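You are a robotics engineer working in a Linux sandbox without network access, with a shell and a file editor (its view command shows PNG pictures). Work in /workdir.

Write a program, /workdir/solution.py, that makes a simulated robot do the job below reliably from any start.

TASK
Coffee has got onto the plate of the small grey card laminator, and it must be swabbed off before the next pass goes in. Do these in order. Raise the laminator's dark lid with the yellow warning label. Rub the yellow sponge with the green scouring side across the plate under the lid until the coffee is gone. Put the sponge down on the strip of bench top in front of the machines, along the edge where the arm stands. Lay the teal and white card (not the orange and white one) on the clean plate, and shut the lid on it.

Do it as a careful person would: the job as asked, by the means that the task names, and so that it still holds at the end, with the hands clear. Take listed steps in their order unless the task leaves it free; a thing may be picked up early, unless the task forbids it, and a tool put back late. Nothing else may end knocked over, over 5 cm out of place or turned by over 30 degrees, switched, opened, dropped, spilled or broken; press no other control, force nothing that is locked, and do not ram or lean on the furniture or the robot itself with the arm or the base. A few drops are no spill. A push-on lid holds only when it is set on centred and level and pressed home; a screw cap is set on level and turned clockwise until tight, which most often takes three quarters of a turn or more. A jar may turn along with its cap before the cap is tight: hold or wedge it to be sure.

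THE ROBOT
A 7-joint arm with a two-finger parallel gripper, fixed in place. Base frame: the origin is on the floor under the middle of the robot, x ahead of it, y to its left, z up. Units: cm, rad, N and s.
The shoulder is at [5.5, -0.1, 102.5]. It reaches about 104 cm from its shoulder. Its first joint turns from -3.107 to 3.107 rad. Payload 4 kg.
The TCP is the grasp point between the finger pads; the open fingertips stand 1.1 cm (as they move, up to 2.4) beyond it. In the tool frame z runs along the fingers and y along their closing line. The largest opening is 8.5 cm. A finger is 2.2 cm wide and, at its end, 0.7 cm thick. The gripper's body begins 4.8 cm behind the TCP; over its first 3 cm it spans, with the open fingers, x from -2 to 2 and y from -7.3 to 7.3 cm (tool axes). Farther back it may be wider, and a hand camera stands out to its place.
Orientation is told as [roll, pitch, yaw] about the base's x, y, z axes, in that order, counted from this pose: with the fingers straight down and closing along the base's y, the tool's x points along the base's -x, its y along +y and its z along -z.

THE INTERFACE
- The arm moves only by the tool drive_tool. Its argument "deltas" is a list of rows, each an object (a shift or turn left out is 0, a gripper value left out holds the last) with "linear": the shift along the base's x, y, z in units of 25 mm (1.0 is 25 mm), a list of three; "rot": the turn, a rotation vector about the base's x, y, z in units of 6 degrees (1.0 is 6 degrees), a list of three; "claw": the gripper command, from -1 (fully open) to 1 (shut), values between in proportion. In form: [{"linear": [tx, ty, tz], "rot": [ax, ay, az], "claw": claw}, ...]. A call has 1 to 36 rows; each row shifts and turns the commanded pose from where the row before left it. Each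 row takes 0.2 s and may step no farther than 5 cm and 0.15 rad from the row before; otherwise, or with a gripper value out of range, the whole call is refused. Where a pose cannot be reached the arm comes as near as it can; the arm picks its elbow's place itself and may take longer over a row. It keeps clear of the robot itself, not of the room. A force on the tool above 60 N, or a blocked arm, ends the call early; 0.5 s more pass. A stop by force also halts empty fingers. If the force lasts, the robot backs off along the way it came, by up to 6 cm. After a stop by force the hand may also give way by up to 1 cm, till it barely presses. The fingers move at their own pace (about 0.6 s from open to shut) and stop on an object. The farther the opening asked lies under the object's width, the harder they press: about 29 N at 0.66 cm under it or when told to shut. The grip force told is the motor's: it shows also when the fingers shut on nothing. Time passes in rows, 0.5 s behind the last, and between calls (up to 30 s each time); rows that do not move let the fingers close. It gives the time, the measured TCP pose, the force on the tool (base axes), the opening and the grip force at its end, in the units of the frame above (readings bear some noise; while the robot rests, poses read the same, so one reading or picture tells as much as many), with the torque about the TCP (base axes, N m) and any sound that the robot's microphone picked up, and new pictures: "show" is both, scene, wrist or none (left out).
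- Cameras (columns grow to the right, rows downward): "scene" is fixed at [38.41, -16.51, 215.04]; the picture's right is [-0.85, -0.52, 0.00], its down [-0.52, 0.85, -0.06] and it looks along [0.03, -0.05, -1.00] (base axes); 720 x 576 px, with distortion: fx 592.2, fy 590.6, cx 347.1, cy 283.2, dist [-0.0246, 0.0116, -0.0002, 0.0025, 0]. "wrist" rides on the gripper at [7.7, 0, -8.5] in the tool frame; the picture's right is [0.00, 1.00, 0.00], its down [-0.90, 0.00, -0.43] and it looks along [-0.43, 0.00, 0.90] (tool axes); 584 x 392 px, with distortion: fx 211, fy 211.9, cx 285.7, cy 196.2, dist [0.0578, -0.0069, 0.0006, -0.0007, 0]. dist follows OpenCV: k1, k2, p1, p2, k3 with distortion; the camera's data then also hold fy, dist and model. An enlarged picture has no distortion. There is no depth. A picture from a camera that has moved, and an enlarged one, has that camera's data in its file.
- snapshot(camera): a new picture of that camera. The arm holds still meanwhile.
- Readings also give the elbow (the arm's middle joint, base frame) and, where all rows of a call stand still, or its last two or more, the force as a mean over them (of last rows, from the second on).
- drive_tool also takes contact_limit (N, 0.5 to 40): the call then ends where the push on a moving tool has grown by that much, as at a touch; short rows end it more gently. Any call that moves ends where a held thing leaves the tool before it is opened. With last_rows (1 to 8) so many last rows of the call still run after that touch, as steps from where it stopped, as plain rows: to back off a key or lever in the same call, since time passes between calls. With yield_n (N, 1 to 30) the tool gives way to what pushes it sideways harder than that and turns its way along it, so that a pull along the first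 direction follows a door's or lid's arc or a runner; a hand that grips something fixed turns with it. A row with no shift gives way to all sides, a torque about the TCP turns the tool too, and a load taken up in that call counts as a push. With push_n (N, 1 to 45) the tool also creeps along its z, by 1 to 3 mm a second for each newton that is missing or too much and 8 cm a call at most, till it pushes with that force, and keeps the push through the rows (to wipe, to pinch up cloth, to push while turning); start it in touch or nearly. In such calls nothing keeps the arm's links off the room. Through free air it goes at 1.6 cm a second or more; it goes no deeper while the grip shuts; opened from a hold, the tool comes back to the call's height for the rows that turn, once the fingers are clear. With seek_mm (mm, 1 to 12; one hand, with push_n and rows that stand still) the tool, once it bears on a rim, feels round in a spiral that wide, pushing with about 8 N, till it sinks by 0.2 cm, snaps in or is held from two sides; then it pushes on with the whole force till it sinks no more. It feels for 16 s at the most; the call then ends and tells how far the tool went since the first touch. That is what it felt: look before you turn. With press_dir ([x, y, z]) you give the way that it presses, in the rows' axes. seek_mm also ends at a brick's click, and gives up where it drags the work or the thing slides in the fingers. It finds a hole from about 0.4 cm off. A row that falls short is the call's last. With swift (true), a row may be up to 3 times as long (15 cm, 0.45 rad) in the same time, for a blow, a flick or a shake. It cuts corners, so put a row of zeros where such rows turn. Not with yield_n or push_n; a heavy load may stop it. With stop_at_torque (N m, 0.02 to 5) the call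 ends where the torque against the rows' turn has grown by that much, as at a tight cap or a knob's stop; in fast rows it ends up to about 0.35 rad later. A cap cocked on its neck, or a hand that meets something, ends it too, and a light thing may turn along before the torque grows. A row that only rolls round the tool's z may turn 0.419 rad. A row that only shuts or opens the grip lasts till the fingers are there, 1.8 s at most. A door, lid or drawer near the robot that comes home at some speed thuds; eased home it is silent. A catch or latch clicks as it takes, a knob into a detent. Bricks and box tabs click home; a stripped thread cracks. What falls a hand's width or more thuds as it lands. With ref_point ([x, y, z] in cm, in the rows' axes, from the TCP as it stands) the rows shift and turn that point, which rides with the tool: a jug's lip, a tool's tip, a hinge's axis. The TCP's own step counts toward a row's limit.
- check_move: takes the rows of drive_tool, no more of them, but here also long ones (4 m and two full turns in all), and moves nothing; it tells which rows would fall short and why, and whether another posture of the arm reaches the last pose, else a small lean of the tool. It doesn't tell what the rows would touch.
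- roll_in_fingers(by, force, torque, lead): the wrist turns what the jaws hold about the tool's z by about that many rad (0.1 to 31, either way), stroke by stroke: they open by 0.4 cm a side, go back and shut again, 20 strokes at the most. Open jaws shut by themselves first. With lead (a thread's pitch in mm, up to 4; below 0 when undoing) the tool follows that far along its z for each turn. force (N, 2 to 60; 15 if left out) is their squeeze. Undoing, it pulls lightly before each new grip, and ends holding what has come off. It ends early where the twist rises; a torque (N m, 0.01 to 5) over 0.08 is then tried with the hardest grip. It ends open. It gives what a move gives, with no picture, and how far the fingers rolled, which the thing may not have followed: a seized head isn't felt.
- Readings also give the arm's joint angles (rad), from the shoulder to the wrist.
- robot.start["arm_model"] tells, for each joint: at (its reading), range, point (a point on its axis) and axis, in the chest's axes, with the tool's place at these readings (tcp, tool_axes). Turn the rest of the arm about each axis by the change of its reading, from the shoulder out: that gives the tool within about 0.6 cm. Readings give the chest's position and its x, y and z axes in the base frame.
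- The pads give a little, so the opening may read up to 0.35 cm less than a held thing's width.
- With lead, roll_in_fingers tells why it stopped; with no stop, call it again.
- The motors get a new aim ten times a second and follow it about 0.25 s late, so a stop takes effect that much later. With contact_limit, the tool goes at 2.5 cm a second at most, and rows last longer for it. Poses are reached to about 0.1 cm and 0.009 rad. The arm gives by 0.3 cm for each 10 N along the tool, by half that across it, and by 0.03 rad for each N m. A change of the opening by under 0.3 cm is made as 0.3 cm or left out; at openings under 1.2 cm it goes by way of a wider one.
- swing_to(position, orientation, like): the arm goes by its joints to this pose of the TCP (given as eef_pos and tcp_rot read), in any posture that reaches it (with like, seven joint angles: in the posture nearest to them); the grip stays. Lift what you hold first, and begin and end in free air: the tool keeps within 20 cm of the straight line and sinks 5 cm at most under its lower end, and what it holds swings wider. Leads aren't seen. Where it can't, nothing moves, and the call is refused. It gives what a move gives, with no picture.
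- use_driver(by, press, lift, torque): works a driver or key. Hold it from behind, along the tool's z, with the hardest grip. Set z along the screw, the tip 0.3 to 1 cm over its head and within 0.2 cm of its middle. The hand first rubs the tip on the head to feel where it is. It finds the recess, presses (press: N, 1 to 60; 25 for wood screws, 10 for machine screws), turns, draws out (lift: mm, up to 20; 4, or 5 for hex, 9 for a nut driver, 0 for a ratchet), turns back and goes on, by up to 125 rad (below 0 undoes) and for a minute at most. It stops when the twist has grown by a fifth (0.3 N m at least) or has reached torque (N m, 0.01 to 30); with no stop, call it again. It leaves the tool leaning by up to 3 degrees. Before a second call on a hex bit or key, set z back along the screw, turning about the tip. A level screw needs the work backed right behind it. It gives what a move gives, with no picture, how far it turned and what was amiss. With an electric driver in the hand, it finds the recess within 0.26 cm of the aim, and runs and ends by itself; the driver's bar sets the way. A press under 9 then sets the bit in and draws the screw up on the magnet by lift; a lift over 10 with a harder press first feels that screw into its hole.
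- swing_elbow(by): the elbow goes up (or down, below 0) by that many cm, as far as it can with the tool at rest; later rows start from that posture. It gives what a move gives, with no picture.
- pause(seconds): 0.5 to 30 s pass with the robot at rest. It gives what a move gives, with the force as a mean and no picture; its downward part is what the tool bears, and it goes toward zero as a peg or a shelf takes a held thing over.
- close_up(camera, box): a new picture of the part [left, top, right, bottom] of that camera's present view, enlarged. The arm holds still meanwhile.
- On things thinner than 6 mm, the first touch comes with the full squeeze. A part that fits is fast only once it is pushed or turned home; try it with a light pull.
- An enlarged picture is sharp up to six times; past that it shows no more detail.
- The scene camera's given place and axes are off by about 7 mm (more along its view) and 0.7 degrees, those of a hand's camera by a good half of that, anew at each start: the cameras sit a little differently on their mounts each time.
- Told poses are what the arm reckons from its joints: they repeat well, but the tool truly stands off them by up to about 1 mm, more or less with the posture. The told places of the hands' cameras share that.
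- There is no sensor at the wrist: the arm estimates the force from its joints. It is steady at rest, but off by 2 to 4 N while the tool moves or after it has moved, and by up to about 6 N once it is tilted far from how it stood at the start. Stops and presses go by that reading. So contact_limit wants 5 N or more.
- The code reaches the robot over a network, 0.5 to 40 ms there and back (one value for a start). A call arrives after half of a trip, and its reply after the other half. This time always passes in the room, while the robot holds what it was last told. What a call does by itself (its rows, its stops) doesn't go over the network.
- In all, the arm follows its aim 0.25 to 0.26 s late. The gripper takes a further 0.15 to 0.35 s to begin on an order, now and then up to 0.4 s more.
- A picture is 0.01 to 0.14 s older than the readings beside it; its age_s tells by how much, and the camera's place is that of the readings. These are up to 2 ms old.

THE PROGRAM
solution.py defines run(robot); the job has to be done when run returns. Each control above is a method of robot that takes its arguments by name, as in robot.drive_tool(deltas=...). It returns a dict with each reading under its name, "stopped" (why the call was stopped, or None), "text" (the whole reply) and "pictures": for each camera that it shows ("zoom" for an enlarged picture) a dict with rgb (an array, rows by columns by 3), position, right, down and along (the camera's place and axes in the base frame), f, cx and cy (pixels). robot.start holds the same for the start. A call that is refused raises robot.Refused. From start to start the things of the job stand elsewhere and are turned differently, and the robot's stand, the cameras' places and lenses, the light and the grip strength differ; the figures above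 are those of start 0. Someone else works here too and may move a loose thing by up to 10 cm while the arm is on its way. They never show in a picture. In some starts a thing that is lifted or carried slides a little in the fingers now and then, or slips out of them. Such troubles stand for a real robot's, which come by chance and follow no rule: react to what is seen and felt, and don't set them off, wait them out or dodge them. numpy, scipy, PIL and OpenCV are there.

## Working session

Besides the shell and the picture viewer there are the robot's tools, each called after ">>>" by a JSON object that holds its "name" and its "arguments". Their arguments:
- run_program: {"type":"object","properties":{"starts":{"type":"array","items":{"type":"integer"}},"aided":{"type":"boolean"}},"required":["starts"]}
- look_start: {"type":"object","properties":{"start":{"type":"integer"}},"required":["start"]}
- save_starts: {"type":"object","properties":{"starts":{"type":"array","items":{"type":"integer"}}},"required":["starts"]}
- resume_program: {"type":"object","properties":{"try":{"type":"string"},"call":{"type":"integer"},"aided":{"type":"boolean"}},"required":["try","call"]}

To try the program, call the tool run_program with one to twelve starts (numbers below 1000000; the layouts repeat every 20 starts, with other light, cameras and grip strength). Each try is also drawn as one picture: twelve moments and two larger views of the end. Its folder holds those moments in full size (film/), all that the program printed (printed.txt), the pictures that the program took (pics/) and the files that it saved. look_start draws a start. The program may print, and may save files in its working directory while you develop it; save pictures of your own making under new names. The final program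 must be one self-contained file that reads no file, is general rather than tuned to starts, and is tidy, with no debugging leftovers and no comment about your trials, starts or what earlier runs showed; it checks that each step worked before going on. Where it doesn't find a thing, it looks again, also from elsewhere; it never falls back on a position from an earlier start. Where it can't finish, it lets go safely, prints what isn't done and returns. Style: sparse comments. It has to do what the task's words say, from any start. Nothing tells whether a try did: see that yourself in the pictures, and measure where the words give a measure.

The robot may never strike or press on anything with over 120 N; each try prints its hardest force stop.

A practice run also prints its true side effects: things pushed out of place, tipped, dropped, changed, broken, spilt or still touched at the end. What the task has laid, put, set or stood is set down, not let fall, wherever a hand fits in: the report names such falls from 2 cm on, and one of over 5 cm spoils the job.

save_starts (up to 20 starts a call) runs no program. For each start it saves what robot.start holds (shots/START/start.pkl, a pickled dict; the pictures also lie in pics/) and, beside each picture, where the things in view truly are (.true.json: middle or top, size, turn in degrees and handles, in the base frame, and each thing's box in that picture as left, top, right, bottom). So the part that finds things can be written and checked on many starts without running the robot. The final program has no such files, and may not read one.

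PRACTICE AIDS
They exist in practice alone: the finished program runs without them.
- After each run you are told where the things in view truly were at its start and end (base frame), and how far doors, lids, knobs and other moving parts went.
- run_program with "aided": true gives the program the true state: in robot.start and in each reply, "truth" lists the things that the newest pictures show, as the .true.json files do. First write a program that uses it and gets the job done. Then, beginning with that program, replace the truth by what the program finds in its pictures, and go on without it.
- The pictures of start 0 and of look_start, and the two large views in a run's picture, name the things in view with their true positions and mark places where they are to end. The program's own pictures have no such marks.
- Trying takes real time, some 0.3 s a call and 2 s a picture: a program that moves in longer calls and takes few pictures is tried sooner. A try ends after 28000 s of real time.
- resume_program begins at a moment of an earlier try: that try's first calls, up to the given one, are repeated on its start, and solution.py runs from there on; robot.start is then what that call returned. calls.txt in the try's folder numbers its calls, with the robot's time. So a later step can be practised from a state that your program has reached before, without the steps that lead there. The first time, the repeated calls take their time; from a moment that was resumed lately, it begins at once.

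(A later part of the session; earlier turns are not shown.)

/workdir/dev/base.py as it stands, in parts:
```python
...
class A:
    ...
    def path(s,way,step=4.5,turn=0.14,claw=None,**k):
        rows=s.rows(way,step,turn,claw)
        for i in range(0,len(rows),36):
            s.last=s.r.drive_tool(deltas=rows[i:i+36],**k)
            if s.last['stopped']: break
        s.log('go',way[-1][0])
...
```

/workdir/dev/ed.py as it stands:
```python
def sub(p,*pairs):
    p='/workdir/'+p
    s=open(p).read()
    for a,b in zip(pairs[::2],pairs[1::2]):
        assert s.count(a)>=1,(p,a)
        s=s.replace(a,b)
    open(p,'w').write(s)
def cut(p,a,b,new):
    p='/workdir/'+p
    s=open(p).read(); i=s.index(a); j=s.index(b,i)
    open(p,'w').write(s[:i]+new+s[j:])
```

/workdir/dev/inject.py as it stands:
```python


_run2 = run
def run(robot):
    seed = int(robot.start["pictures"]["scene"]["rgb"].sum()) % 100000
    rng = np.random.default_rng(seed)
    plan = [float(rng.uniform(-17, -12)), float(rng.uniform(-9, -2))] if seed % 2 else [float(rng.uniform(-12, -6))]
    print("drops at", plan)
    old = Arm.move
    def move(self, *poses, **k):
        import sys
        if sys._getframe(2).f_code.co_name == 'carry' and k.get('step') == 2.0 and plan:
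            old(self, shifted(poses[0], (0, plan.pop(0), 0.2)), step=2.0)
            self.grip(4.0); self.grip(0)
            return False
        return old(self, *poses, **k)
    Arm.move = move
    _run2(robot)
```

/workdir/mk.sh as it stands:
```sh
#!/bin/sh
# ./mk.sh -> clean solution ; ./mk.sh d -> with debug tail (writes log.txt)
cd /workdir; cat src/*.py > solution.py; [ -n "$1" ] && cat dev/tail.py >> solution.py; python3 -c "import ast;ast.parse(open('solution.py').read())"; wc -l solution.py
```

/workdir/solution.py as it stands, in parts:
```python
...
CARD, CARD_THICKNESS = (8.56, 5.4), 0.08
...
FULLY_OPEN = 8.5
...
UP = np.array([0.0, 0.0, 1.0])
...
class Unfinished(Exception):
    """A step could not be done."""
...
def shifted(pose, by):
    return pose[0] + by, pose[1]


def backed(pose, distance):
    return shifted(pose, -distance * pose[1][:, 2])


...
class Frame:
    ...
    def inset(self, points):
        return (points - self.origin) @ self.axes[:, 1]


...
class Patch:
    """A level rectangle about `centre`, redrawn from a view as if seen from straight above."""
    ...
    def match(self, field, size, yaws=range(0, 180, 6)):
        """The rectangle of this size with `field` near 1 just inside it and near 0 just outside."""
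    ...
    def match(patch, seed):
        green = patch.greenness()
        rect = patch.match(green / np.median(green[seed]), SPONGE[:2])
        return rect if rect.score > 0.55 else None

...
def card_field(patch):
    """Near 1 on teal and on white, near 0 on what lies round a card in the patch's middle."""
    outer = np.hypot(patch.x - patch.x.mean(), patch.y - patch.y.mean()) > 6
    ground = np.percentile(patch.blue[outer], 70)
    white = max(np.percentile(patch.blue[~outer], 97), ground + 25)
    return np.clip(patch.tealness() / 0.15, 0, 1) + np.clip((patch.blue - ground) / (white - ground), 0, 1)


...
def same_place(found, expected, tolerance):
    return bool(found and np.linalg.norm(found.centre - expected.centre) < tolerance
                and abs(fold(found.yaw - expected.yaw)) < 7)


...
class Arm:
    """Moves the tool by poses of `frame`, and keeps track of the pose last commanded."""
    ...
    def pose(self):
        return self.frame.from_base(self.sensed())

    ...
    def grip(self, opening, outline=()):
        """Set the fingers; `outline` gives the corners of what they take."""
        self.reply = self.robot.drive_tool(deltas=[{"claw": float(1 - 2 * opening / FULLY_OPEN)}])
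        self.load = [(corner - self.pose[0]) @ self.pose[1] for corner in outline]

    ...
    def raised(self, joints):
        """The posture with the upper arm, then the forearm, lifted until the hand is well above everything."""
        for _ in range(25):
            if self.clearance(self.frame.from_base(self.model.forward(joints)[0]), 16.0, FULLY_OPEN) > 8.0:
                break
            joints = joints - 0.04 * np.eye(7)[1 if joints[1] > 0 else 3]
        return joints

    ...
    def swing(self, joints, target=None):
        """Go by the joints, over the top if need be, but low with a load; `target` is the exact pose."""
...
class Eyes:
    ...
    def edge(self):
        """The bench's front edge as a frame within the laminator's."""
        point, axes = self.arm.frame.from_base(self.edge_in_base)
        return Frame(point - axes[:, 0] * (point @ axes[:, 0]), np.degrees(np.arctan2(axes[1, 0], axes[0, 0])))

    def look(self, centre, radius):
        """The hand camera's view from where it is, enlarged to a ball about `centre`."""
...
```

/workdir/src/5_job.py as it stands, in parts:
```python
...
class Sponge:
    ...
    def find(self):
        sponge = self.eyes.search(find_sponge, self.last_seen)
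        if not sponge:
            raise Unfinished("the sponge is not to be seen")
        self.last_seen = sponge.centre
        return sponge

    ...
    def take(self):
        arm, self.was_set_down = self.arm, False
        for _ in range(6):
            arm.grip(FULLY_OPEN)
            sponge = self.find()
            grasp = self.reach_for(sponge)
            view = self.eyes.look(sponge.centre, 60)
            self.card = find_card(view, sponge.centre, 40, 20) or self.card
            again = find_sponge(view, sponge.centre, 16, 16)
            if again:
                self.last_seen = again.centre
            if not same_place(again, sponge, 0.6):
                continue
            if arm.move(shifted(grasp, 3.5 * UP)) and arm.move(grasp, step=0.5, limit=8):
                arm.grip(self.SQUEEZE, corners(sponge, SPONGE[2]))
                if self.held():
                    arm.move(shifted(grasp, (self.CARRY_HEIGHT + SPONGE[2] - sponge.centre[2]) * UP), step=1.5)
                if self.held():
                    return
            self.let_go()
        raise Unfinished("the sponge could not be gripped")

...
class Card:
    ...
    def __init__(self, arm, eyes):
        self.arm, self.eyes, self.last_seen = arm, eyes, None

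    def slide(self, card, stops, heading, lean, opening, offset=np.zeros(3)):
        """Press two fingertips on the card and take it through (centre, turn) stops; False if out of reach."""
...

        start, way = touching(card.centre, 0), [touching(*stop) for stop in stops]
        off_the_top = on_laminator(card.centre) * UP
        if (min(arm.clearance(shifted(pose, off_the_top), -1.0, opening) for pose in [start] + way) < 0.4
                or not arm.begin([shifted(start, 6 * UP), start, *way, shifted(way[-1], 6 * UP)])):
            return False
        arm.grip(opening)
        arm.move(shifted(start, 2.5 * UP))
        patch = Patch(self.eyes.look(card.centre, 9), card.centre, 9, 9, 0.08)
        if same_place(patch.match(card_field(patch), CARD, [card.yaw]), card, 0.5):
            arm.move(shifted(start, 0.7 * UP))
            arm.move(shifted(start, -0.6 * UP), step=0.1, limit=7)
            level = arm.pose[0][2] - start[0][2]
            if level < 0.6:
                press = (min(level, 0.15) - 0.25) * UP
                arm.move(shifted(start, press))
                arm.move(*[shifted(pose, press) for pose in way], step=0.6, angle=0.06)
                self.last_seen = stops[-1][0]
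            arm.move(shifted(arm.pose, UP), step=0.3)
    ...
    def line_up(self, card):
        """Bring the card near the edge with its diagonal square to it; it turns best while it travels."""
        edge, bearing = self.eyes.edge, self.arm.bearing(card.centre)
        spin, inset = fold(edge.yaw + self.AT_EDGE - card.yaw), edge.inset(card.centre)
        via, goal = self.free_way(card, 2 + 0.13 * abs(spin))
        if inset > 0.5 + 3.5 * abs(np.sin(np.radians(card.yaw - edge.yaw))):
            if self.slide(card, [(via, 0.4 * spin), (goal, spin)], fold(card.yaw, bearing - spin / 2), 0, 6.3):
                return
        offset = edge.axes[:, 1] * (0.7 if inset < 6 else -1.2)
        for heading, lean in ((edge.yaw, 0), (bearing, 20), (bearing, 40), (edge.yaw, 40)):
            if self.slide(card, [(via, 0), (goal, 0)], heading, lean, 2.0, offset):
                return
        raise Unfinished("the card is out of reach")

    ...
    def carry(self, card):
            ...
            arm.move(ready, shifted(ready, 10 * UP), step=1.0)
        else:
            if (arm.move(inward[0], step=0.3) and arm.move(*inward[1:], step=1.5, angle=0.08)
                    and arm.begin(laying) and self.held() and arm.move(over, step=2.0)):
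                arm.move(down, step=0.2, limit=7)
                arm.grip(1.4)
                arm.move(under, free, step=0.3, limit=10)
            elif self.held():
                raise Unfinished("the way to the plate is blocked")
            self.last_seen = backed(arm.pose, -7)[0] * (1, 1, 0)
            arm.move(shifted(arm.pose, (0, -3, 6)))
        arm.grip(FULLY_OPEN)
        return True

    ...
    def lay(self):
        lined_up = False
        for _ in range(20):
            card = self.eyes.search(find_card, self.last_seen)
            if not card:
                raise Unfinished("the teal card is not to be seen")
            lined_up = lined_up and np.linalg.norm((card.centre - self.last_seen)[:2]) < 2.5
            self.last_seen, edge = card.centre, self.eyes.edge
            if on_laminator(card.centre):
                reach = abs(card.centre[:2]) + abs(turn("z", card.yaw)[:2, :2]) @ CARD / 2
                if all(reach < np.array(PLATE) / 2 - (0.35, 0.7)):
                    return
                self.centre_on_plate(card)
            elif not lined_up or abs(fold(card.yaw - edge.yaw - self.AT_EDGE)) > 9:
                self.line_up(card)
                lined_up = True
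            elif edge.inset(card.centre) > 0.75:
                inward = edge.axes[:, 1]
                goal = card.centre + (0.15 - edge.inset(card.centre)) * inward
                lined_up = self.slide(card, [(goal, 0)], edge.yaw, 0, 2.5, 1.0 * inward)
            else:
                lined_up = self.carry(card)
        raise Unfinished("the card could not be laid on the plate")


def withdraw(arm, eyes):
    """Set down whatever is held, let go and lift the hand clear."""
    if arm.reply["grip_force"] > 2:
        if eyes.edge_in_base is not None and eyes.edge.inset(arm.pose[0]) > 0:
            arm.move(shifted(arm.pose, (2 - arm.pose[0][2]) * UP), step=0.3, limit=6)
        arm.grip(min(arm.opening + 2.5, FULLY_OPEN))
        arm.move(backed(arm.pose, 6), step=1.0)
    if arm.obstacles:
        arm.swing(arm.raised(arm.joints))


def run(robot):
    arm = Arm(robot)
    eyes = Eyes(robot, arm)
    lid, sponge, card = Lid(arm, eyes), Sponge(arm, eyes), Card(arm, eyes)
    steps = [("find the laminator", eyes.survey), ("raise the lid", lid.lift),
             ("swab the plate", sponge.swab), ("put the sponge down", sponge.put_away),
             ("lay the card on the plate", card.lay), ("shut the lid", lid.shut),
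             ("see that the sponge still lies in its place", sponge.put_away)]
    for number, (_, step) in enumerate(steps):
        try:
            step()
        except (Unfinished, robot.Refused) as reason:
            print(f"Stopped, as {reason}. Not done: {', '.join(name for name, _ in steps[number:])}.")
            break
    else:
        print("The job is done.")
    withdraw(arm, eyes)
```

>>> {"name": "run_program", "arguments": {"starts": [4,7,8,14], "aided": true}}

```text
start 4: the program ran to its end; ended at 325 s after 192 calls; force stops 0; side effects: none; picture: runs/021_start4/film.png
truly, at the start (base frame, cm): card laminator hot lid middle [21.3, -75.0, 94.9], turned to -0.0 degrees (shut 0.0, open 95.0); sponge middle [17.7, -43.3, 89.6]; binding bench front top [68.9, 8.9, 88.0], turned -135.0 degrees; archive pass middle [10.2, -60.4, 88.0], turned 127.0 degrees; laminator plate top [21.2, -74.9, 93.5], turned -135.0 degrees; staple cartridge middle [29.4, -29.3, 88.9], turned -133.0 degrees
truly, at the end (base frame, cm): card laminator hot lid middle [25.7, -79.4, 102.8], turned to 93.0 degrees (shut 0.0, open 95.0); sponge middle [13.1, -46.9, 89.6]; binding bench front top [68.9, 8.9, 88.0], turned -135.0 degrees; archive pass middle [17.1, -73.2, 93.5], turned 47.0 degrees; laminator plate top [21.2, -74.9, 93.5], turned -135.0 degrees; card laminator middle [18.0, -78.8, 91.8], turned -135.0 degrees; card laminator start key middle [10.5, -81.5, 93.8], slid to -0.0 (shut 0.0, open 0.2); card laminator power switch middle [6.3, -76.2, 91.0], slid to 0.0 (shut 0.0, open 1.2); shelf card middle [-8.8, -68.9, 88.0], turned -144.0 degrees; card laminator plug middle [27.8, -101.3, 103.0], turned -135.0 degrees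; staple cartridge middle [29.4, -29.3, 88.9], turned -133.0 degrees
truly, parts that move: card laminator hot lid turns from 0 (shut) to 95 (open) degrees: -0 at the start, -0 to 93.1 on the way, 93 at the end; card laminator power switch slides from 0 (shut) to 12 (open) mm: 0 at the start, 0 to 0 on the way, 0 at the end; card laminator start key slides from 0 (shut) to 2 (open) mm: -0 at the start, -0 to -0 on the way, -0 at the end; cover drawer slides from 0 (shut) to 343 (open) mm: 0 at the start, 0 to 0 on the way, 0 at the end; electric stapler magazine cover turns from 0 (shut) to 95 (open) degrees: -0 at the start, -0 to -0 on the way, -0 at the end; pencil drawer slides from 0 (shut) to 343 (open) mm: 0 at the start, 0 to 0 on the way, 0 at the end; electric stapler staple key slides from 0 (shut) to 2 (open) mm: -0 at the start, -0 to -0 on the way, -0 at the end; clip drawer slides from 0 (shut) to 343 (open) mm: 0 at the start, 0 to 0 on the way, 0 at the end
drops at [-13.763408686581577, -5.214195258588056]
Stopped, as the way to the plate is blocked. Not done: lay the card on the plate, shut the lid, see that the sponge still lies in its place.

start 7: the program ran to its end; ended at 239 s after 139 calls; force stops 0; side effects: none; picture: runs/021_start7/film.png
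truly, at the start (base frame, cm): card laminator hot lid middle [21.3, -75.0, 94.9], turned to -0.0 degrees (shut 0.0, open 95.0); sponge middle [16.1, -51.1, 89.6]; binding bench front top [68.9, 8.8, 88.0], turned -135.0 degrees; archive pass middle [6.9, -54.7, 88.0], turned -166.0 degrees; laminator plate top [21.2, -75.0, 93.5], turned -135.0 degrees; staple cartridge middle [29.3, -29.3, 88.9], turned -133.0 degrees
truly, at the end (base frame, cm): card laminator hot lid middle [25.6, -79.3, 102.8], turned to 91.9 degrees (shut 0.0, open 95.0); sponge middle [15.9, -43.7, 89.6]; binding bench front top [68.9, 8.8, 88.0], turned -135.0 degrees; archive pass middle [15.0, -69.7, 93.5], turned -134.0 degrees; laminator plate top [21.2, -74.9, 93.5], turned -135.0 degrees; card laminator power switch middle [6.3, -76.2, 91.0], slid to 0.0 (shut 0.0, open 1.2); card laminator start key middle [10.5, -81.5, 93.8], slid to -0.0 (shut 0.0, open 0.2); card laminator middle [18.0, -78.8, 91.8], turned -135.0 degrees; shelf card middle [-8.8, -68.9, 88.0], turned -144.0 degrees; staple cartridge middle [29.3, -29.3, 88.9], turned -133.0 degrees
truly, parts that move: card laminator hot lid turns from 0 (shut) to 95 (open) degrees: -0 at the start, -0 to 91.9 on the way, 91.9 at the end; card laminator power switch slides from 0 (shut) to 12 (open) mm: 0 at the start, 0 to 0 on the way, 0 at the end; card laminator start key slides from 0 (shut) to 2 (open) mm: -0 at the start, -0 to -0 on the way, -0 at the end; cover drawer slides from 0 (shut) to 343 (open) mm: 0 at the start, 0 to 0 on the way, 0 at the end; electric stapler magazine cover turns from 0 (shut) to 95 (open) degrees: -0 at the start, -0 to -0 on the way, -0 at the end; pencil drawer slides from 0 (shut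) to 343 (open) mm: 0 at the start, 0 to 0 on the way, 0 at the end; electric stapler staple key slides from 0 (shut) to 2 (open) mm: -0 at the start, -0 to -0 on the way, -0 at the end
drops at [-8.440743763774437]
Stopped, as the way to the plate is blocked. Not done: lay the card on the plate, shut the lid, see that the sponge still lies in its place.

start 8: the program ran to its end; ended at 230 s after 136 calls; force stops 0; side effects: none; picture: runs/021_start8/film.png
truly, at the start (base frame, cm): card laminator hot lid middle [68.1, -43.0, 94.9], turned to -0.0 degrees (shut 0.0, open 95.0); sponge middle [45.9, -35.5, 89.6]; binding bench front top [42.5, 50.0, 88.0], turned -90.0 degrees; archive pass middle [45.8, -51.4, 88.0], turned 161.0 degrees; laminator plate top [68.0, -43.0, 93.5], turned -90.0 degrees; staple cartridge middle [41.5, -5.0, 88.9], turned -88.0 degrees; electric stapler staple key middle [72.0, 7.0, 100.8], slid to -0.0 (shut 0.0, open 0.2); cancelling perforator lever middle [69.3, 31.0, 122.0], turned to -0.0 degrees (shut 0.0, open 52.0); electric stapler middle [67.0, -4.0, 94.2], turned -90.0 degrees
truly, at the end (base frame, cm): card laminator hot lid middle [74.4, -43.0, 102.8], turned to 93.1 degrees (shut 0.0, open 95.0); sponge middle [42.5, -30.5, 89.6]; binding bench front top [42.5, 50.0, 88.0], turned -90.0 degrees; archive pass middle [62.1, -43.9, 93.5], turned 90.0 degrees; laminator plate top [68.0, -43.0, 93.5], turned -90.0 degrees; card laminator start key middle [65.0, -55.2, 93.8], slid to -0.0 (shut 0.0, open 0.2); card laminator middle [68.5, -48.0, 91.8], turned -90.0 degrees; card laminator power switch middle [58.3, -54.4, 91.0], slid to 0.0 (shut 0.0, open 1.2); shelf card middle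 [42.5, -60.0, 88.0], turned -99.0 degrees; staple cartridge middle [41.5, -5.0, 88.9], turned -88.0 degrees
truly, parts that move: card laminator hot lid turns from 0 (shut) to 95 (open) degrees: -0 at the start, -0 to 93.2 on the way, 93.1 at the end; electric stapler staple key slides from 0 (shut) to 2 (open) mm: -0 at the start, -0 to -0 on the way, -0 at the end; cancelling perforator lever turns from 0 (shut) to 52 (open) degrees: -0 at the start, -0 to -0 on the way, -0 at the end; card laminator power switch slides from 0 (shut) to 12 (open) mm: 0 at the start, 0 to 0 on the way, 0 at the end; card laminator start key slides from 0 (shut) to 2 (open) mm: -0 at the start, -0 to -0 on the way, -0 at the end; cover drawer slides from 0 (shut) to 343 (open) mm: 0 at the start, 0 to 0 on the way, 0 at the end; electric stapler magazine cover turns from 0 (shut) to 95 (open) degrees: -0 at the start, -0 to -0 on the way, -0 at the end; pencil drawer slides from 0 (shut) to 343 (open) mm: 0 at the start, 0 to 0 on the way, 0 at the end
drops at [-6.623393320628288]
Stopped, as the way to the plate is blocked. Not done: lay the card on the plate, shut the lid, see that the sponge still lies in its place.

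start 14: the program ran to its end; ended at 318 s after 207 calls; force stops 0; side effects: none; picture: runs/021_start14/film.png
truly, at the start (base frame, cm): card laminator hot lid middle [63.1, -38.0, 94.9], turned to -0.0 degrees (shut 0.0, open 95.0); sponge middle [40.4, -30.3, 89.6]; binding bench front top [37.5, 55.0, 88.0], turned -90.0 degrees; archive pass middle [39.8, -44.6, 88.0], turned -77.0 degrees; laminator plate top [63.0, -38.0, 93.5], turned -90.0 degrees; staple cartridge middle [36.5, 0.0, 88.9], turned -88.0 degrees; electric stapler staple key middle [67.0, 12.0, 100.8], slid to -0.0 (shut 0.0, open 0.2); electric stapler middle [62.0, 1.0, 94.2], turned -90.0 degrees
truly, at the end (base frame, cm): card laminator hot lid middle [69.3, -38.0, 102.8], turned to 92.3 degrees (shut 0.0, open 95.0); sponge middle [37.4, -24.0, 89.6]; binding bench front top [37.5, 55.0, 88.0], turned -90.0 degrees; archive pass middle [56.8, -38.8, 93.5], turned -90.0 degrees; laminator plate top [63.0, -38.0, 93.5], turned -90.0 degrees; card laminator start key middle [60.0, -50.2, 93.8], slid to -0.0 (shut 0.0, open 0.2); card laminator middle [63.5, -43.0, 91.8], turned -90.0 degrees; card laminator power switch middle [53.3, -49.4, 91.0], slid to 0.0 (shut 0.0, open 1.2); shelf card middle [37.5, -55.0, 88.0], turned -99.0 degrees; staple cartridge middle [36.5, 0.0, 88.9], turned -88.0 degrees
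truly, parts that move: card laminator hot lid turns from 0 (shut) to 95 (open) degrees: -0 at the start, -0 to 92.4 on the way, 92.3 at the end; electric stapler staple key slides from 0 (shut) to 2 (open) mm: -0 at the start, -0 to -0 on the way, -0 at the end; card laminator power switch slides from 0 (shut) to 12 (open) mm: 0 at the start, 0 to 0 on the way, 0 at the end; card laminator start key slides from 0 (shut) to 2 (open) mm: -0 at the start, -0 to -0 on the way, -0 at the end; cover drawer slides from 0 (shut) to 343 (open) mm: 0 at the start, 0 to 0 on the way, 0 at the end; electric stapler magazine cover turns from 0 (shut) to 95 (open) degrees: -0 at the start, -0 to -0 on the way, -0 at the end; pencil drawer slides from 0 (shut) to 343 (open) mm: 0 at the start, 0 to 0 on the way, 0 at the end
drops at [-15.641435296890878, -6.708900984738268]
Stopped, as the way to the plate is blocked. Not done: lay the card on the plate, shut the lid, see that the sponge still lies in its place.
```

```bash
cd /workdir && for s in 4 7 14; do echo == $s; sed -n '/carry.grip0.0/,$p' runs/021_start$s/log.txt | grep 'grip[04]\|SEARCH\|STOP\|withdraw' | grep -v 'slide.move' | cut -c1-170; done
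```

```text
== 4
carry.grip0.0 t216 [ -1.59 -35.51   0.07] e[-0.01  0.12 -0.01] F[-6.6 -0.6  1. ] w0.12/14.4 | [ -1.62 -30.77   0.06] 58.2 t0  
move.grip4.0 t230 [ -3.02 -15.62  12.16] e[-0.04  0.02  0.  ] F[-2.2 -2.6  2.3] w4.0/0.0 |   
move.grip0.0 t231 [ -3.02 -15.62  12.16] e[-0.04  0.02  0.  ] F[-2.2 -2.8  2.2] w0.0/17.6 |   
carry.move STOP t231 [ -3.02 -15.62  12.16] e[-0.04  0.02  0.  ] F[-2.2 -2.8  2.2] w0.0/17.6 | [ -1.11 -14.93  -0.04] 0.2 t0  
SEARCH find_card [ -1.06 -14.86   0.08] 0.0 s0.96 | [ -1.11 -14.93  -0.04] 0.2 t0
SEARCH find_card [ -1.81 -25.37   0.08] 56.6 s0.98 | [ -1.85 -25.33  -0.04] 57.2 t0
SEARCH find_card [ -1.83 -30.63   0.08] 56.4 s0.98 | [ -1.9  -30.63  -0.04] 57.2 t0
carry.grip0.0 t300 [ -2.04 -35.64   0.1 ] e[-0.09  0.02  0.02] F[-6.7 -2.5  0.8] w0.12/14.6 | [ -1.9  -30.63   0.16] 57.2 t0  
move.grip4.0 t315 [-3.11 -7.1  12.23] e[ 0.    0.08 -0.01] F[-3.1 -1.6  1.6] w4.0/0.2 |   
move.grip0.0 t316 [-3.11 -7.1  12.23] e[ 0.    0.08 -0.01] F[-3.  -1.4  1.7] w0.07/14.3 |   
carry.move STOP t316 [-3.11 -7.1  12.23] e[ 0.    0.08 -0.01] F[-3.  -1.4  1.7] w0.07/14.3 | [ 1.12 -4.46  9.36] -2.8 t30  
withdraw.move STOP t321 [-3.16 -7.06  7.72] e[-0.05  0.08  0.01] F[-1.6 -0.7  4.5] w0.55/19.8 |  stopped in row 20: touch; the commanded pose now lies on the row's line, 
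withdraw.grip3.0 t322 [-2.85 -6.91  8.37] e[0.26 0.23 0.66] F[-0.1  1.3 11.1] w2.92/0.1 |   
withdraw.move t324 [-7.28 -9.66 11.2 ] e[ 0.    0.03 -0.11] F[-2.  -1.1 -1. ] w3.08/0.1 |   
== 7
carry.grip0.0 t217 [ -0.64 -35.61   0.06] e[-0.08  0.   -0.02] F[ 0.6  0.9 -0.9] w0.12/21.8 | [ -0.26 -30.63   0.12] 56.4 t0  
move.grip4.0 t231 [ -3.02 -10.3   12.16] e[ 0.01  0.06 -0.03] F[ 0.  -1.4 -0.9] w4.0/0.0 |   
move.grip0.0 t232 [ -3.02 -10.3   12.16] e[ 0.01  0.06 -0.03] F[ 0.1 -1.3 -0.8] w0.12/22.5 |   
carry.move STOP t232 [ -3.02 -10.3   12.16] e[ 0.01  0.06 -0.03] F[ 0.1 -1.3 -0.8] w0.12/22.5 | [ 1.28 -7.71  9.42] -1.6 t30  
withdraw.move STOP t234 [ -3.06 -10.27  10.47] e[-0.03  0.07  0.01] F[-1.   0.1  1.8] w0.12/22.9 |  stopped in row 8: touch; the commanded pose now lies on the row's line
withdraw.grip2.6 t236 [ -3.02 -10.37  10.49] e[ 0.01 -0.02  0.03] F[-0.6  0.4  0.7] w2.61/0.1 |   
withdraw.move t237 [ -7.43 -13.04  13.4 ] e[-0.02  0.1  -0.09] F[-0.   1.  -0.3] w2.61/0.1 |   
== 14
carry.grip0.0 t211 [ -1.54 -35.71   0.02] e[-0.09 -0.05 -0.06] F[-0.8 -2.4 -2.9] w0.08/34.3 | [ -1.25 -30.77   0.02] 56.1 t0  
move.grip4.0 t225 [ -3.04 -17.53  12.15] e[-0.03  0.01 -0.02] F[ 1.9 -1.7 -0.6] w4.0/0.1 |   
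move.grip0.0 t226 [ -3.04 -17.53  12.15] e[-0.03  0.01 -0.02] F[ 2.  -1.7 -0.6] w0.0/33.6 |   
carry.move STOP t226 [ -3.04 -17.53  12.15] e[-0.03  0.01 -0.02] F[ 2.  -1.7 -0.6] w0.0/33.6 | [ -7.37 -20.28  -0.08] -0.9 t0  
SEARCH find_card [ -7.35 -20.29   0.08] -0.6 s0.70 | [ -7.37 -20.28  -0.08] -0.9 t0
SEARCH find_card [ -0.17 -26.03   0.08] 56.1 s0.98 | [ -0.16 -25.96  -0.08] 56.1 t0
SEARCH find_card [ -0.11 -30.72   0.08] 56.4 s0.95 | [ -0.15 -30.66  -0.08] 56.1 t0
carry.grip0.0 t295 [ -0.23 -35.73   0.04] e[-0.01 -0.08 -0.04] F[-0.9 -2.1 -2.6] w0.08/34.2 | [ -0.15 -30.76   0.02] 56.1 t0  
move.grip4.0 t310 [-3.1  -8.58 12.21] e[-0.06  0.05  0.02] F[ 0.2 -1.9 -0.1] w4.0/0.1 |   
move.grip0.0 t312 [-3.1  -8.58 12.2 ] e[-0.06  0.05  0.01] F[ 0.1 -1.9  0.1] w0.08/34.4 |   
carry.move STOP t312 [-3.1  -8.58 12.2 ] e[-0.06  0.05  0.01] F[ 0.1 -1.9  0.1] w0.08/34.4 | [ 1.2  -5.96  9.32] -2.9 t30  
withdraw.move STOP t314 [-3.08 -8.63 10.52] e[-0.03 -0.01  0.01] F[ 0.4 -1.8  1.1] w0.13/33.9 |  stopped in row 9: touch; the commanded pose now lies on the row's line, a
withdraw.grip2.6 t315 [-3.06 -8.61 10.41] e[-0.01  0.01 -0.1 ] F[ 0.2 -1.1 -1.3] w2.59/0.1 |   
withdraw.move t317 [ -7.53 -11.44  13.28] e[-0.06 -0.08 -0.14] F[ 1.3 -0.4 -0.9] w2.59/0.0 |   
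```

```bash
cd /workdir && cat > /tmp/e9.py <<'EOF'
import sys; sys.path.insert(0,'/workdir/dev')
from ed import *
sub('src/5_job.py','''                raise Unfinished("the way to the plate is blocked")
''','''                let_go_safely(arm, self.eyes)
''','''    withdraw(arm, eyes)''','''    if arm.reply["grip_force"] > 2:
        let_go_safely(arm, eyes)
    if arm.obstacles:
        arm.swing(arm.raised(arm.joints))''')
cut('src/5_job.py','def withdraw(','def run(','''def let_go_safely(arm, eyes):
    """Lower what is held until it bears, open the fingers and back off."""
    if arm.load and eyes.edge.inset(arm.pose[0]) > 0:
        arm.move(shifted(arm.pose, (2 - arm.pose[0][2]) * UP), step=0.3, limit=6)
    arm.grip(min(arm.opening + 2.0, FULLY_OPEN))
    arm.move(backed(arm.pose, 6), step=1.0)


''')
EOF
python3 /tmp/e9.py; ./mk.sh d; cat dev/inject.py >> solution.py
```

```text
1263 solution.py
```

>>> {"name": "run_program", "arguments": {"starts": [7,8], "aided": true}}

```text
start 7: the program ran to its end; ended at 450 s after 309 calls; force stops 0; side effects: none; picture: runs/022_start7/film.png
truly, at the start (base frame, cm): card laminator hot lid middle [21.3, -75.0, 94.9], turned to -0.0 degrees (shut 0.0, open 95.0); sponge middle [16.1, -51.1, 89.6]; binding bench front top [68.9, 8.8, 88.0], turned -135.0 degrees; archive pass middle [6.9, -54.7, 88.0], turned -166.0 degrees; laminator plate top [21.2, -75.0, 93.5], turned -135.0 degrees; staple cartridge middle [29.3, -29.3, 88.9], turned -133.0 degrees
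truly, at the end (base frame, cm): card laminator hot lid middle [21.2, -75.0, 94.9], turned to -0.0 degrees (shut 0.0, open 95.0); sponge middle [15.2, -44.6, 89.6]; binding bench front top [68.9, 8.8, 88.0], turned -135.0 degrees; laminator plate top [21.2, -74.9, 93.5], turned -135.0 degrees; staple cartridge middle [29.3, -29.3, 88.9], turned -133.0 degrees; card laminator power switch middle [6.3, -76.2, 91.0], slid to 0.0 (shut 0.0, open 1.2); shelf card middle [-8.8, -68.9, 88.0], turned -144.0 degrees; card laminator start key middle [10.4, -81.5, 93.8], slid to -0.0 (shut 0.0, open 0.2); card laminator middle [18.0, -78.8, 91.8], turned -135.0 degrees
truly, parts that move: card laminator hot lid turns from 0 (shut) to 95 (open) degrees: -0 at the start, -0 to 92.4 on the way, -0 at the end; card laminator power switch slides from 0 (shut) to 12 (open) mm: 0 at the start, 0 to 0 on the way, 0 at the end; card laminator start key slides from 0 (shut) to 2 (open) mm: -0 at the start, -0 to -0 on the way, -0 at the end; cover drawer slides from 0 (shut) to 343 (open) mm: 0 at the start, 0 to 0 on the way, 0 at the end; electric stapler magazine cover turns from 0 (shut) to 95 (open) degrees: -0 at the start, -0 to -0 on the way, -0 at the end; pencil drawer slides from 0 (shut) to 343 (open) mm: 0 at the start, 0 to 0 on the way, 0 at the end; electric stapler staple key slides from 0 (shut) to 2 (open) mm: -0 at the start, -0 to -0 on the way, -0 at the end
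drops at [-8.440743763774437]
The job is done.

start 8: the program ran to its end; ended at 420 s after 312 calls; force stops 0; side effects: none; picture: runs/022_start8/film.png
truly, at the start (base frame, cm): card laminator hot lid middle [68.1, -43.0, 94.9], turned to -0.0 degrees (shut 0.0, open 95.0); sponge middle [45.9, -35.5, 89.6]; binding bench front top [42.5, 50.0, 88.0], turned -90.0 degrees; archive pass middle [45.8, -51.4, 88.0], turned 161.0 degrees; laminator plate top [68.0, -43.0, 93.5], turned -90.0 degrees; staple cartridge middle [41.5, -5.0, 88.9], turned -88.0 degrees; electric stapler staple key middle [72.0, 7.0, 100.8], slid to -0.0 (shut 0.0, open 0.2); cancelling perforator lever middle [69.3, 31.0, 122.0], turned to -0.0 degrees (shut 0.0, open 52.0); electric stapler middle [67.0, -4.0, 94.2], turned -90.0 degrees
truly, at the end (base frame, cm): card laminator hot lid middle [74.3, -43.0, 102.8], turned to 92.6 degrees (shut 0.0, open 95.0); sponge middle [42.6, -30.3, 89.6]; binding bench front top [42.5, 50.0, 88.0], turned -90.0 degrees; archive pass middle [64.9, -43.3, 93.5], turned 90.0 degrees; laminator plate top [68.0, -43.0, 93.5], turned -90.0 degrees; card laminator start key middle [65.0, -55.2, 93.8], slid to -0.0 (shut 0.0, open 0.2); card laminator middle [68.5, -48.0, 91.8], turned -90.0 degrees; card laminator power switch middle [58.3, -54.4, 91.0], slid to 0.0 (shut 0.0, open 1.2); card laminator plug middle [91.3, -57.0, 103.0], turned -90.0 degrees; card laminator cord middle [86.5, -54.2, 91.1]; shelf card middle [42.5, -60.0, 88.0], turned -99.0 degrees
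truly, parts that move: card laminator hot lid turns from 0 (shut) to 95 (open) degrees: -0 at the start, -0 to 92.6 on the way, 92.6 at the end; electric stapler staple key slides from 0 (shut) to 2 (open) mm: -0 at the start, -0 to -0 on the way, -0 at the end; cancelling perforator lever turns from 0 (shut) to 52 (open) degrees: -0 at the start, -0 to -0 on the way, -0 at the end; card laminator power switch slides from 0 (shut) to 12 (open) mm: 0 at the start, 0 to 0 on the way, 0 at the end; card laminator start key slides from 0 (shut) to 2 (open) mm: -0 at the start, -0 to -0 on the way, -0 at the end; cover drawer slides from 0 (shut) to 343 (open) mm: 0 at the start, 0 to 0 on the way, 0 at the end; electric stapler magazine cover turns from 0 (shut) to 95 (open) degrees: -0 at the start, -0 to -0 on the way, -0 at the end; pencil drawer slides from 0 (shut) to 343 (open) mm: 0 at the start, 0 to 0 on the way, 0 at the end
drops at [-6.623393320628288]
Stopped, as the card could not be laid on the plate. Not done: lay the card on the plate, shut the lid, see that the sponge still lies in its place.
```

```bash
cd /workdir && for s in 7 8; do echo == $s; sed -n '/let_go_safely/,$p' runs/022_start$s/log.txt | grep 'SEARCH\|same' | cut -c1-120 | head -16; done;  sed -n '/let_go_safely/,$p' runs/022_start8/log.txt | grep -A6 'same True' | cut -c1-150 | head -24
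```

```text
== 7
SEARCH find_card [ 0.55 -8.26  5.58] 1.0 s0.71 | [ 0.57 -8.11  5.51] 1.3 t0
 same True [ 0.34 -0.08  0.  ] -0.2 s0.24
SEARCH find_card [ 0.11 -3.66  5.58] -1.9 s0.93 | [ 0.26 -3.59  5.51] -1.7 t0
 same False [ 0.62 -0.13  0.  ] 0.2 s0.31
SEARCH find_card [ 0.12 -3.66  5.58] -2.0 s0.94 | [ 0.26 -3.59  5.51] -1.7 t0
 same False [ 0.63 -0.14  0.  ] 0.3 s0.31
SEARCH find_card [ 0.1  -3.64  5.58] -1.9 s0.93 | [ 0.26 -3.59  5.51] -1.7 t0
 same False [ 0.62 -0.15  0.  ] 0.3 s0.31
SEARCH find_card [ 0.1  -3.68  5.58] -2.0 s0.93 | [ 0.26 -3.59  5.51] -1.7 t0
 same False [-1.33 -0.03  0.  ] -1.0 s0.41
SEARCH find_card [ 0.08 -3.65  5.58] -2.0 s0.93 | [ 0.26 -3.59  5.51] -1.7 t0
 same False [ 0.67 -0.14  0.  ] 0.5 s0.31
SEARCH find_card [ 0.12 -3.68  5.58] -2.0 s0.93 | [ 0.26 -3.59  5.51] -1.7 t0
 same False [-1.26 -0.03  0.  ] -0.6 s0.40
SEARCH find_card [ 0.1  -3.64  5.58] -2.1 s0.93 | [ 0.26 -3.59  5.51] -1.7 t0
 same False [-0.67 -0.13  0.  ] 0.0 s0.32
== 8
SEARCH find_card [ 0.52 -6.21  5.58] 0.6 s0.82 | [ 0.5  -6.27  5.34] 1.2 t0
 same False [ 1.18 -0.02  0.  ] -0.0 s0.47
SEARCH find_card [ 0.52 -6.2   5.58] 1.0 s0.83 | [ 0.5  -6.27  5.34] 1.2 t0
 same False [ 1.15 -0.    0.  ] 0.2 s0.47
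SEARCH find_card [ 0.52 -6.2   5.58] 0.6 s0.82 | [ 0.5  -6.27  5.34] 1.2 t0
 same False [ 1.15 -0.03  0.  ] 0.1 s0.47
SEARCH find_card [ 0.52 -6.2   5.58] 1.0 s0.83 | [ 0.5  -6.27  5.34] 1.2 t0
 same False [-1.08 -0.04  0.  ] -0.0 s0.38
SEARCH find_card [ 0.54 -6.19  5.58] 0.9 s0.83 | [ 0.5  -6.27  5.34] 1.2 t0
 same False [ 1.22 -0.    0.  ] 0.3 s0.47
SEARCH find_card [ 0.54 -6.23  5.58] 0.7 s0.81 | [ 0.5  -6.27  5.34] 1.2 t0
 same False [-1.41 -0.02  0.  ] -0.7 s0.39
SEARCH find_card [ 0.53 -6.24  5.58] 0.8 s0.82 | [ 0.5  -6.27  5.34] 1.2 t0
 same False [-1.1  -0.01  0.  ] -0.2 s0.38
SEARCH find_card [ 0.55 -6.2   5.58] 0.7 s0.83 | [ 0.5  -6.27  5.34] 1.2 t0
 same False [1.15 0.01 0.  ] 0.1 s0.47
 same True [ 0.43 -0.01  0.  ] 1.0 s0.39
slide.move t366 [ 0.5  -6.89  8.56] e[-0.05 -0.01  0.05] F[-1.   0.2 -2.1] w5.05/0.0 | [ 0.5  -6.27  5.34] 1.2 t0  
slide.move STOP t369 [ 0.56 -6.84  7.77] e[0.01 0.04 0.01] F[-2.6  0.9  0.2] w5.05/0.2 | [ 0.5  -6.27  5.34] 1.2 t0 stopped in row 13: touch; the comm
slide.move t369 [ 0.57 -6.84  7.75] e[0.02 0.04 0.23] F[-3.   0.1  3.1] w5.05/0.6 | [ 0.5  -6.27  5.34] 1.2 t0  
slide.move t372 [ 0.03 -0.82  7.69] e[ 0.03 -0.14  0.17] F[-0.6 -1.9  3.7] w5.05/0.5 | [ 0.29 -3.17  5.34] 0.2 t0  
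slide.move t373 [-0.01 -0.85  8.69] e[-0.04 -0.03  0.  ] F[-1.3  0.2 -4.2] w5.05/0.1 | [ 0.29 -3.17  5.34] 0.2 t0  
slide.move t374 [-0.11 -0.96 13.7 ] e[-0.1  -0.11  0.01] F[ 0.2  2.  -1.8] w5.0/0.0 | [ 0.29 -3.17  5.34] 0.2 t0  
```

```bash
cd /workdir && cat > /tmp/e10.py <<'EOF'
import sys; sys.path.insert(0,'/workdir/dev')
from ed import *
sub('src/5_job.py','''        offset = edge.axes[:, 1] * (0.7 if inset < 6 else -1.2)
        for heading, lean in ((edge.yaw, 0), (bearing, 20), (bearing, 40), (edge.yaw, 40)):
            if self.slide(card, [(via, 0), (goal, 0)], heading, lean, 2.0, offset):
''','''        for heading, lean, inward in ((edge.yaw, 0, 0.7), (edge.yaw, 0, -1.2), (bearing, 20, 0.7),
                                      (bearing, 40, 0.7), (edge.yaw, 40, 0.0)):
            if self.slide(card, [(via, 0), (goal, 0)], heading, lean, 2.0, inward * edge.axes[:, 1]):
''',
'''        self.arm, self.eyes, self.last_seen = arm, eyes, None

    def slide(''','''        self.arm, self.eyes, self.last_seen, self.last_checked = arm, eyes, None, None

    def still_there(self, card):
        """A glance past the fingers; it is not needed where two full looks have agreed."""
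        twice_seen, self.last_checked = same_place(self.last_checked, card, 0.3), card
        patch = Patch(self.eyes.look(card.centre, 9), card.centre, 9, 9, 0.08)
        return twice_seen or same_place(patch.match(card_field(patch), CARD, [card.yaw]), card, 0.5)

    def slide(''',
'''        patch = Patch(self.eyes.look(card.centre, 9), card.centre, 9, 9, 0.08)
        if same_place(patch.match(card_field(patch), CARD, [card.yaw]), card, 0.5):
''','''        if self.still_there(card):
''','for _ in range(20):\n            card =','for _ in range(24):\n            card =',
'''        arm, self.was_set_down = self.arm, False
        for _ in range(6):
            arm.grip(FULLY_OPEN)
            sponge = self.find()
''','''        arm, sponge, self.was_set_down = self.arm, None, False
        for _ in range(6):
            arm.grip(FULLY_OPEN)
            before, sponge = sponge, self.find()
''','''            if not same_place(again, sponge, 0.6):
''','''            if not (same_place(again, sponge, 0.6) or same_place(before, sponge, 0.3)):
''')
EOF
python3 /tmp/e10.py; cat > dev/inject2.py <<'EOF'


_run2 = run
def run(robot):
    seed = int(robot.start["pictures"]["scene"]["rgb"].sum()) % 100000
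    rng = np.random.default_rng(seed)
    plan = [-12.5, float(rng.uniform(-4, 1))]
    print("drops at", plan)
    old = Arm.move
    def move(self, *poses, **k):
        import sys
        if sys._getframe(2).f_code.co_name == 'rub' and k.get('step') == 2.0 and plan:
            old(self, shifted(poses[0], (0, plan.pop(0), 0)), step=2.0)
            self.grip(8.5); self.grip(4.4)
            return False
        return old(self, *poses, **k)
    Arm.move = move
    _run2(robot)
EOF
./mk.sh d; cat dev/inject2.py >> solution.py
```

```text
1268 solution.py
```

>>> {"name": "run_program", "arguments": {"starts": [7,8], "aided": true}}

```text
start 7: the program ran to its end; ended at 354 s after 212 calls; force stops 0; side effects: none; picture: runs/023_start7/film.png
truly, at the start (base frame, cm): card laminator hot lid middle [21.3, -75.0, 94.9], turned to -0.0 degrees (shut 0.0, open 95.0); sponge middle [16.1, -51.1, 89.6]; binding bench front top [68.9, 8.8, 88.0], turned -135.0 degrees; archive pass middle [6.9, -54.7, 88.0], turned -166.0 degrees; laminator plate top [21.2, -75.0, 93.5], turned -135.0 degrees; staple cartridge middle [29.3, -29.3, 88.9], turned -133.0 degrees
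truly, at the end (base frame, cm): card laminator hot lid middle [21.2, -75.0, 94.9], turned to -0.0 degrees (shut 0.0, open 95.0); sponge middle [15.8, -44.8, 89.6]; binding bench front top [68.9, 8.8, 88.0], turned -135.0 degrees; laminator plate top [21.2, -74.9, 93.5], turned -135.0 degrees; card laminator power switch middle [6.3, -76.2, 91.0], slid to 0.0 (shut 0.0, open 1.2); staple cartridge middle [29.3, -29.3, 88.9], turned -133.0 degrees; card laminator start key middle [10.4, -81.5, 93.8], slid to -0.0 (shut 0.0, open 0.2); shelf card middle [-8.8, -68.9, 88.0], turned -144.0 degrees; card laminator middle [18.0, -78.8, 91.8], turned -135.0 degrees
truly, parts that move: card laminator hot lid turns from 0 (shut) to 95 (open) degrees: -0 at the start, -0 to 92.1 on the way, -0 at the end; card laminator power switch slides from 0 (shut) to 12 (open) mm: 0 at the start, 0 to 0 on the way, 0 at the end; card laminator start key slides from 0 (shut) to 2 (open) mm: -0 at the start, -0 to -0 on the way, -0 at the end; cover drawer slides from 0 (shut) to 343 (open) mm: 0 at the start, 0 to 0 on the way, 0 at the end; electric stapler magazine cover turns from 0 (shut) to 95 (open) degrees: -0 at the start, -0 to -0 on the way, -0 at the end; pencil drawer slides from 0 (shut) to 343 (open) mm: 0 at the start, 0 to 0 on the way, 0 at the end; electric stapler staple key slides from 0 (shut) to 2 (open) mm: -0 at the start, -0 to -0 on the way, -0 at the end
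drops at [-12.5, -1.033953136478698]
The job is done.

start 8: the program ran to its end; ended at 355 s after 212 calls; force stops 0; side effects: none; picture: runs/023_start8/film.png
truly, at the start (base frame, cm): card laminator hot lid middle [68.1, -43.0, 94.9], turned to -0.0 degrees (shut 0.0, open 95.0); sponge middle [45.9, -35.5, 89.6]; binding bench front top [42.5, 50.0, 88.0], turned -90.0 degrees; archive pass middle [45.8, -51.4, 88.0], turned 161.0 degrees; laminator plate top [68.0, -43.0, 93.5], turned -90.0 degrees; staple cartridge middle [41.5, -5.0, 88.9], turned -88.0 degrees; electric stapler staple key middle [72.0, 7.0, 100.8], slid to -0.0 (shut 0.0, open 0.2); cancelling perforator lever middle [69.3, 31.0, 122.0], turned to -0.0 degrees (shut 0.0, open 52.0); electric stapler middle [67.0, -4.0, 94.2], turned -90.0 degrees
truly, at the end (base frame, cm): card laminator hot lid middle [68.1, -43.0, 94.9], turned to -0.0 degrees (shut 0.0, open 95.0); sponge middle [43.6, -29.7, 89.6]; binding bench front top [42.5, 50.0, 88.0], turned -90.0 degrees; laminator plate top [68.0, -43.0, 93.5], turned -90.0 degrees; card laminator power switch middle [58.3, -54.4, 91.0], slid to 0.0 (shut 0.0, open 1.2); card laminator start key middle [65.0, -55.2, 93.8], slid to -0.0 (shut 0.0, open 0.2); shelf card middle [42.5, -60.0, 88.0], turned -99.0 degrees; card laminator middle [68.5, -48.0, 91.8], turned -90.0 degrees; staple cartridge middle [41.5, -5.0, 88.9], turned -88.0 degrees
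truly, parts that move: card laminator hot lid turns from 0 (shut) to 95 (open) degrees: -0 at the start, -0 to 93.4 on the way, -0 at the end; electric stapler staple key slides from 0 (shut) to 2 (open) mm: -0 at the start, -0 to -0 on the way, -0 at the end; cancelling perforator lever turns from 0 (shut) to 52 (open) degrees: -0 at the start, -0 to -0 on the way, -0 at the end; card laminator power switch slides from 0 (shut) to 12 (open) mm: 0 at the start, 0 to 0 on the way, 0 at the end; card laminator start key slides from 0 (shut) to 2 (open) mm: -0 at the start, -0 to -0 on the way, -0 at the end; cover drawer slides from 0 (shut) to 343 (open) mm: 0 at the start, 0 to 0 on the way, 0 at the end; electric stapler magazine cover turns from 0 (shut) to 95 (open) degrees: -0 at the start, -0 to -0 on the way, -0 at the end; pencil drawer slides from 0 (shut) to 343 (open) mm: 0 at the start, 0 to 0 on the way, 0 at the end
drops at [-12.5, 0.48050556614309414]
The job is done.
```

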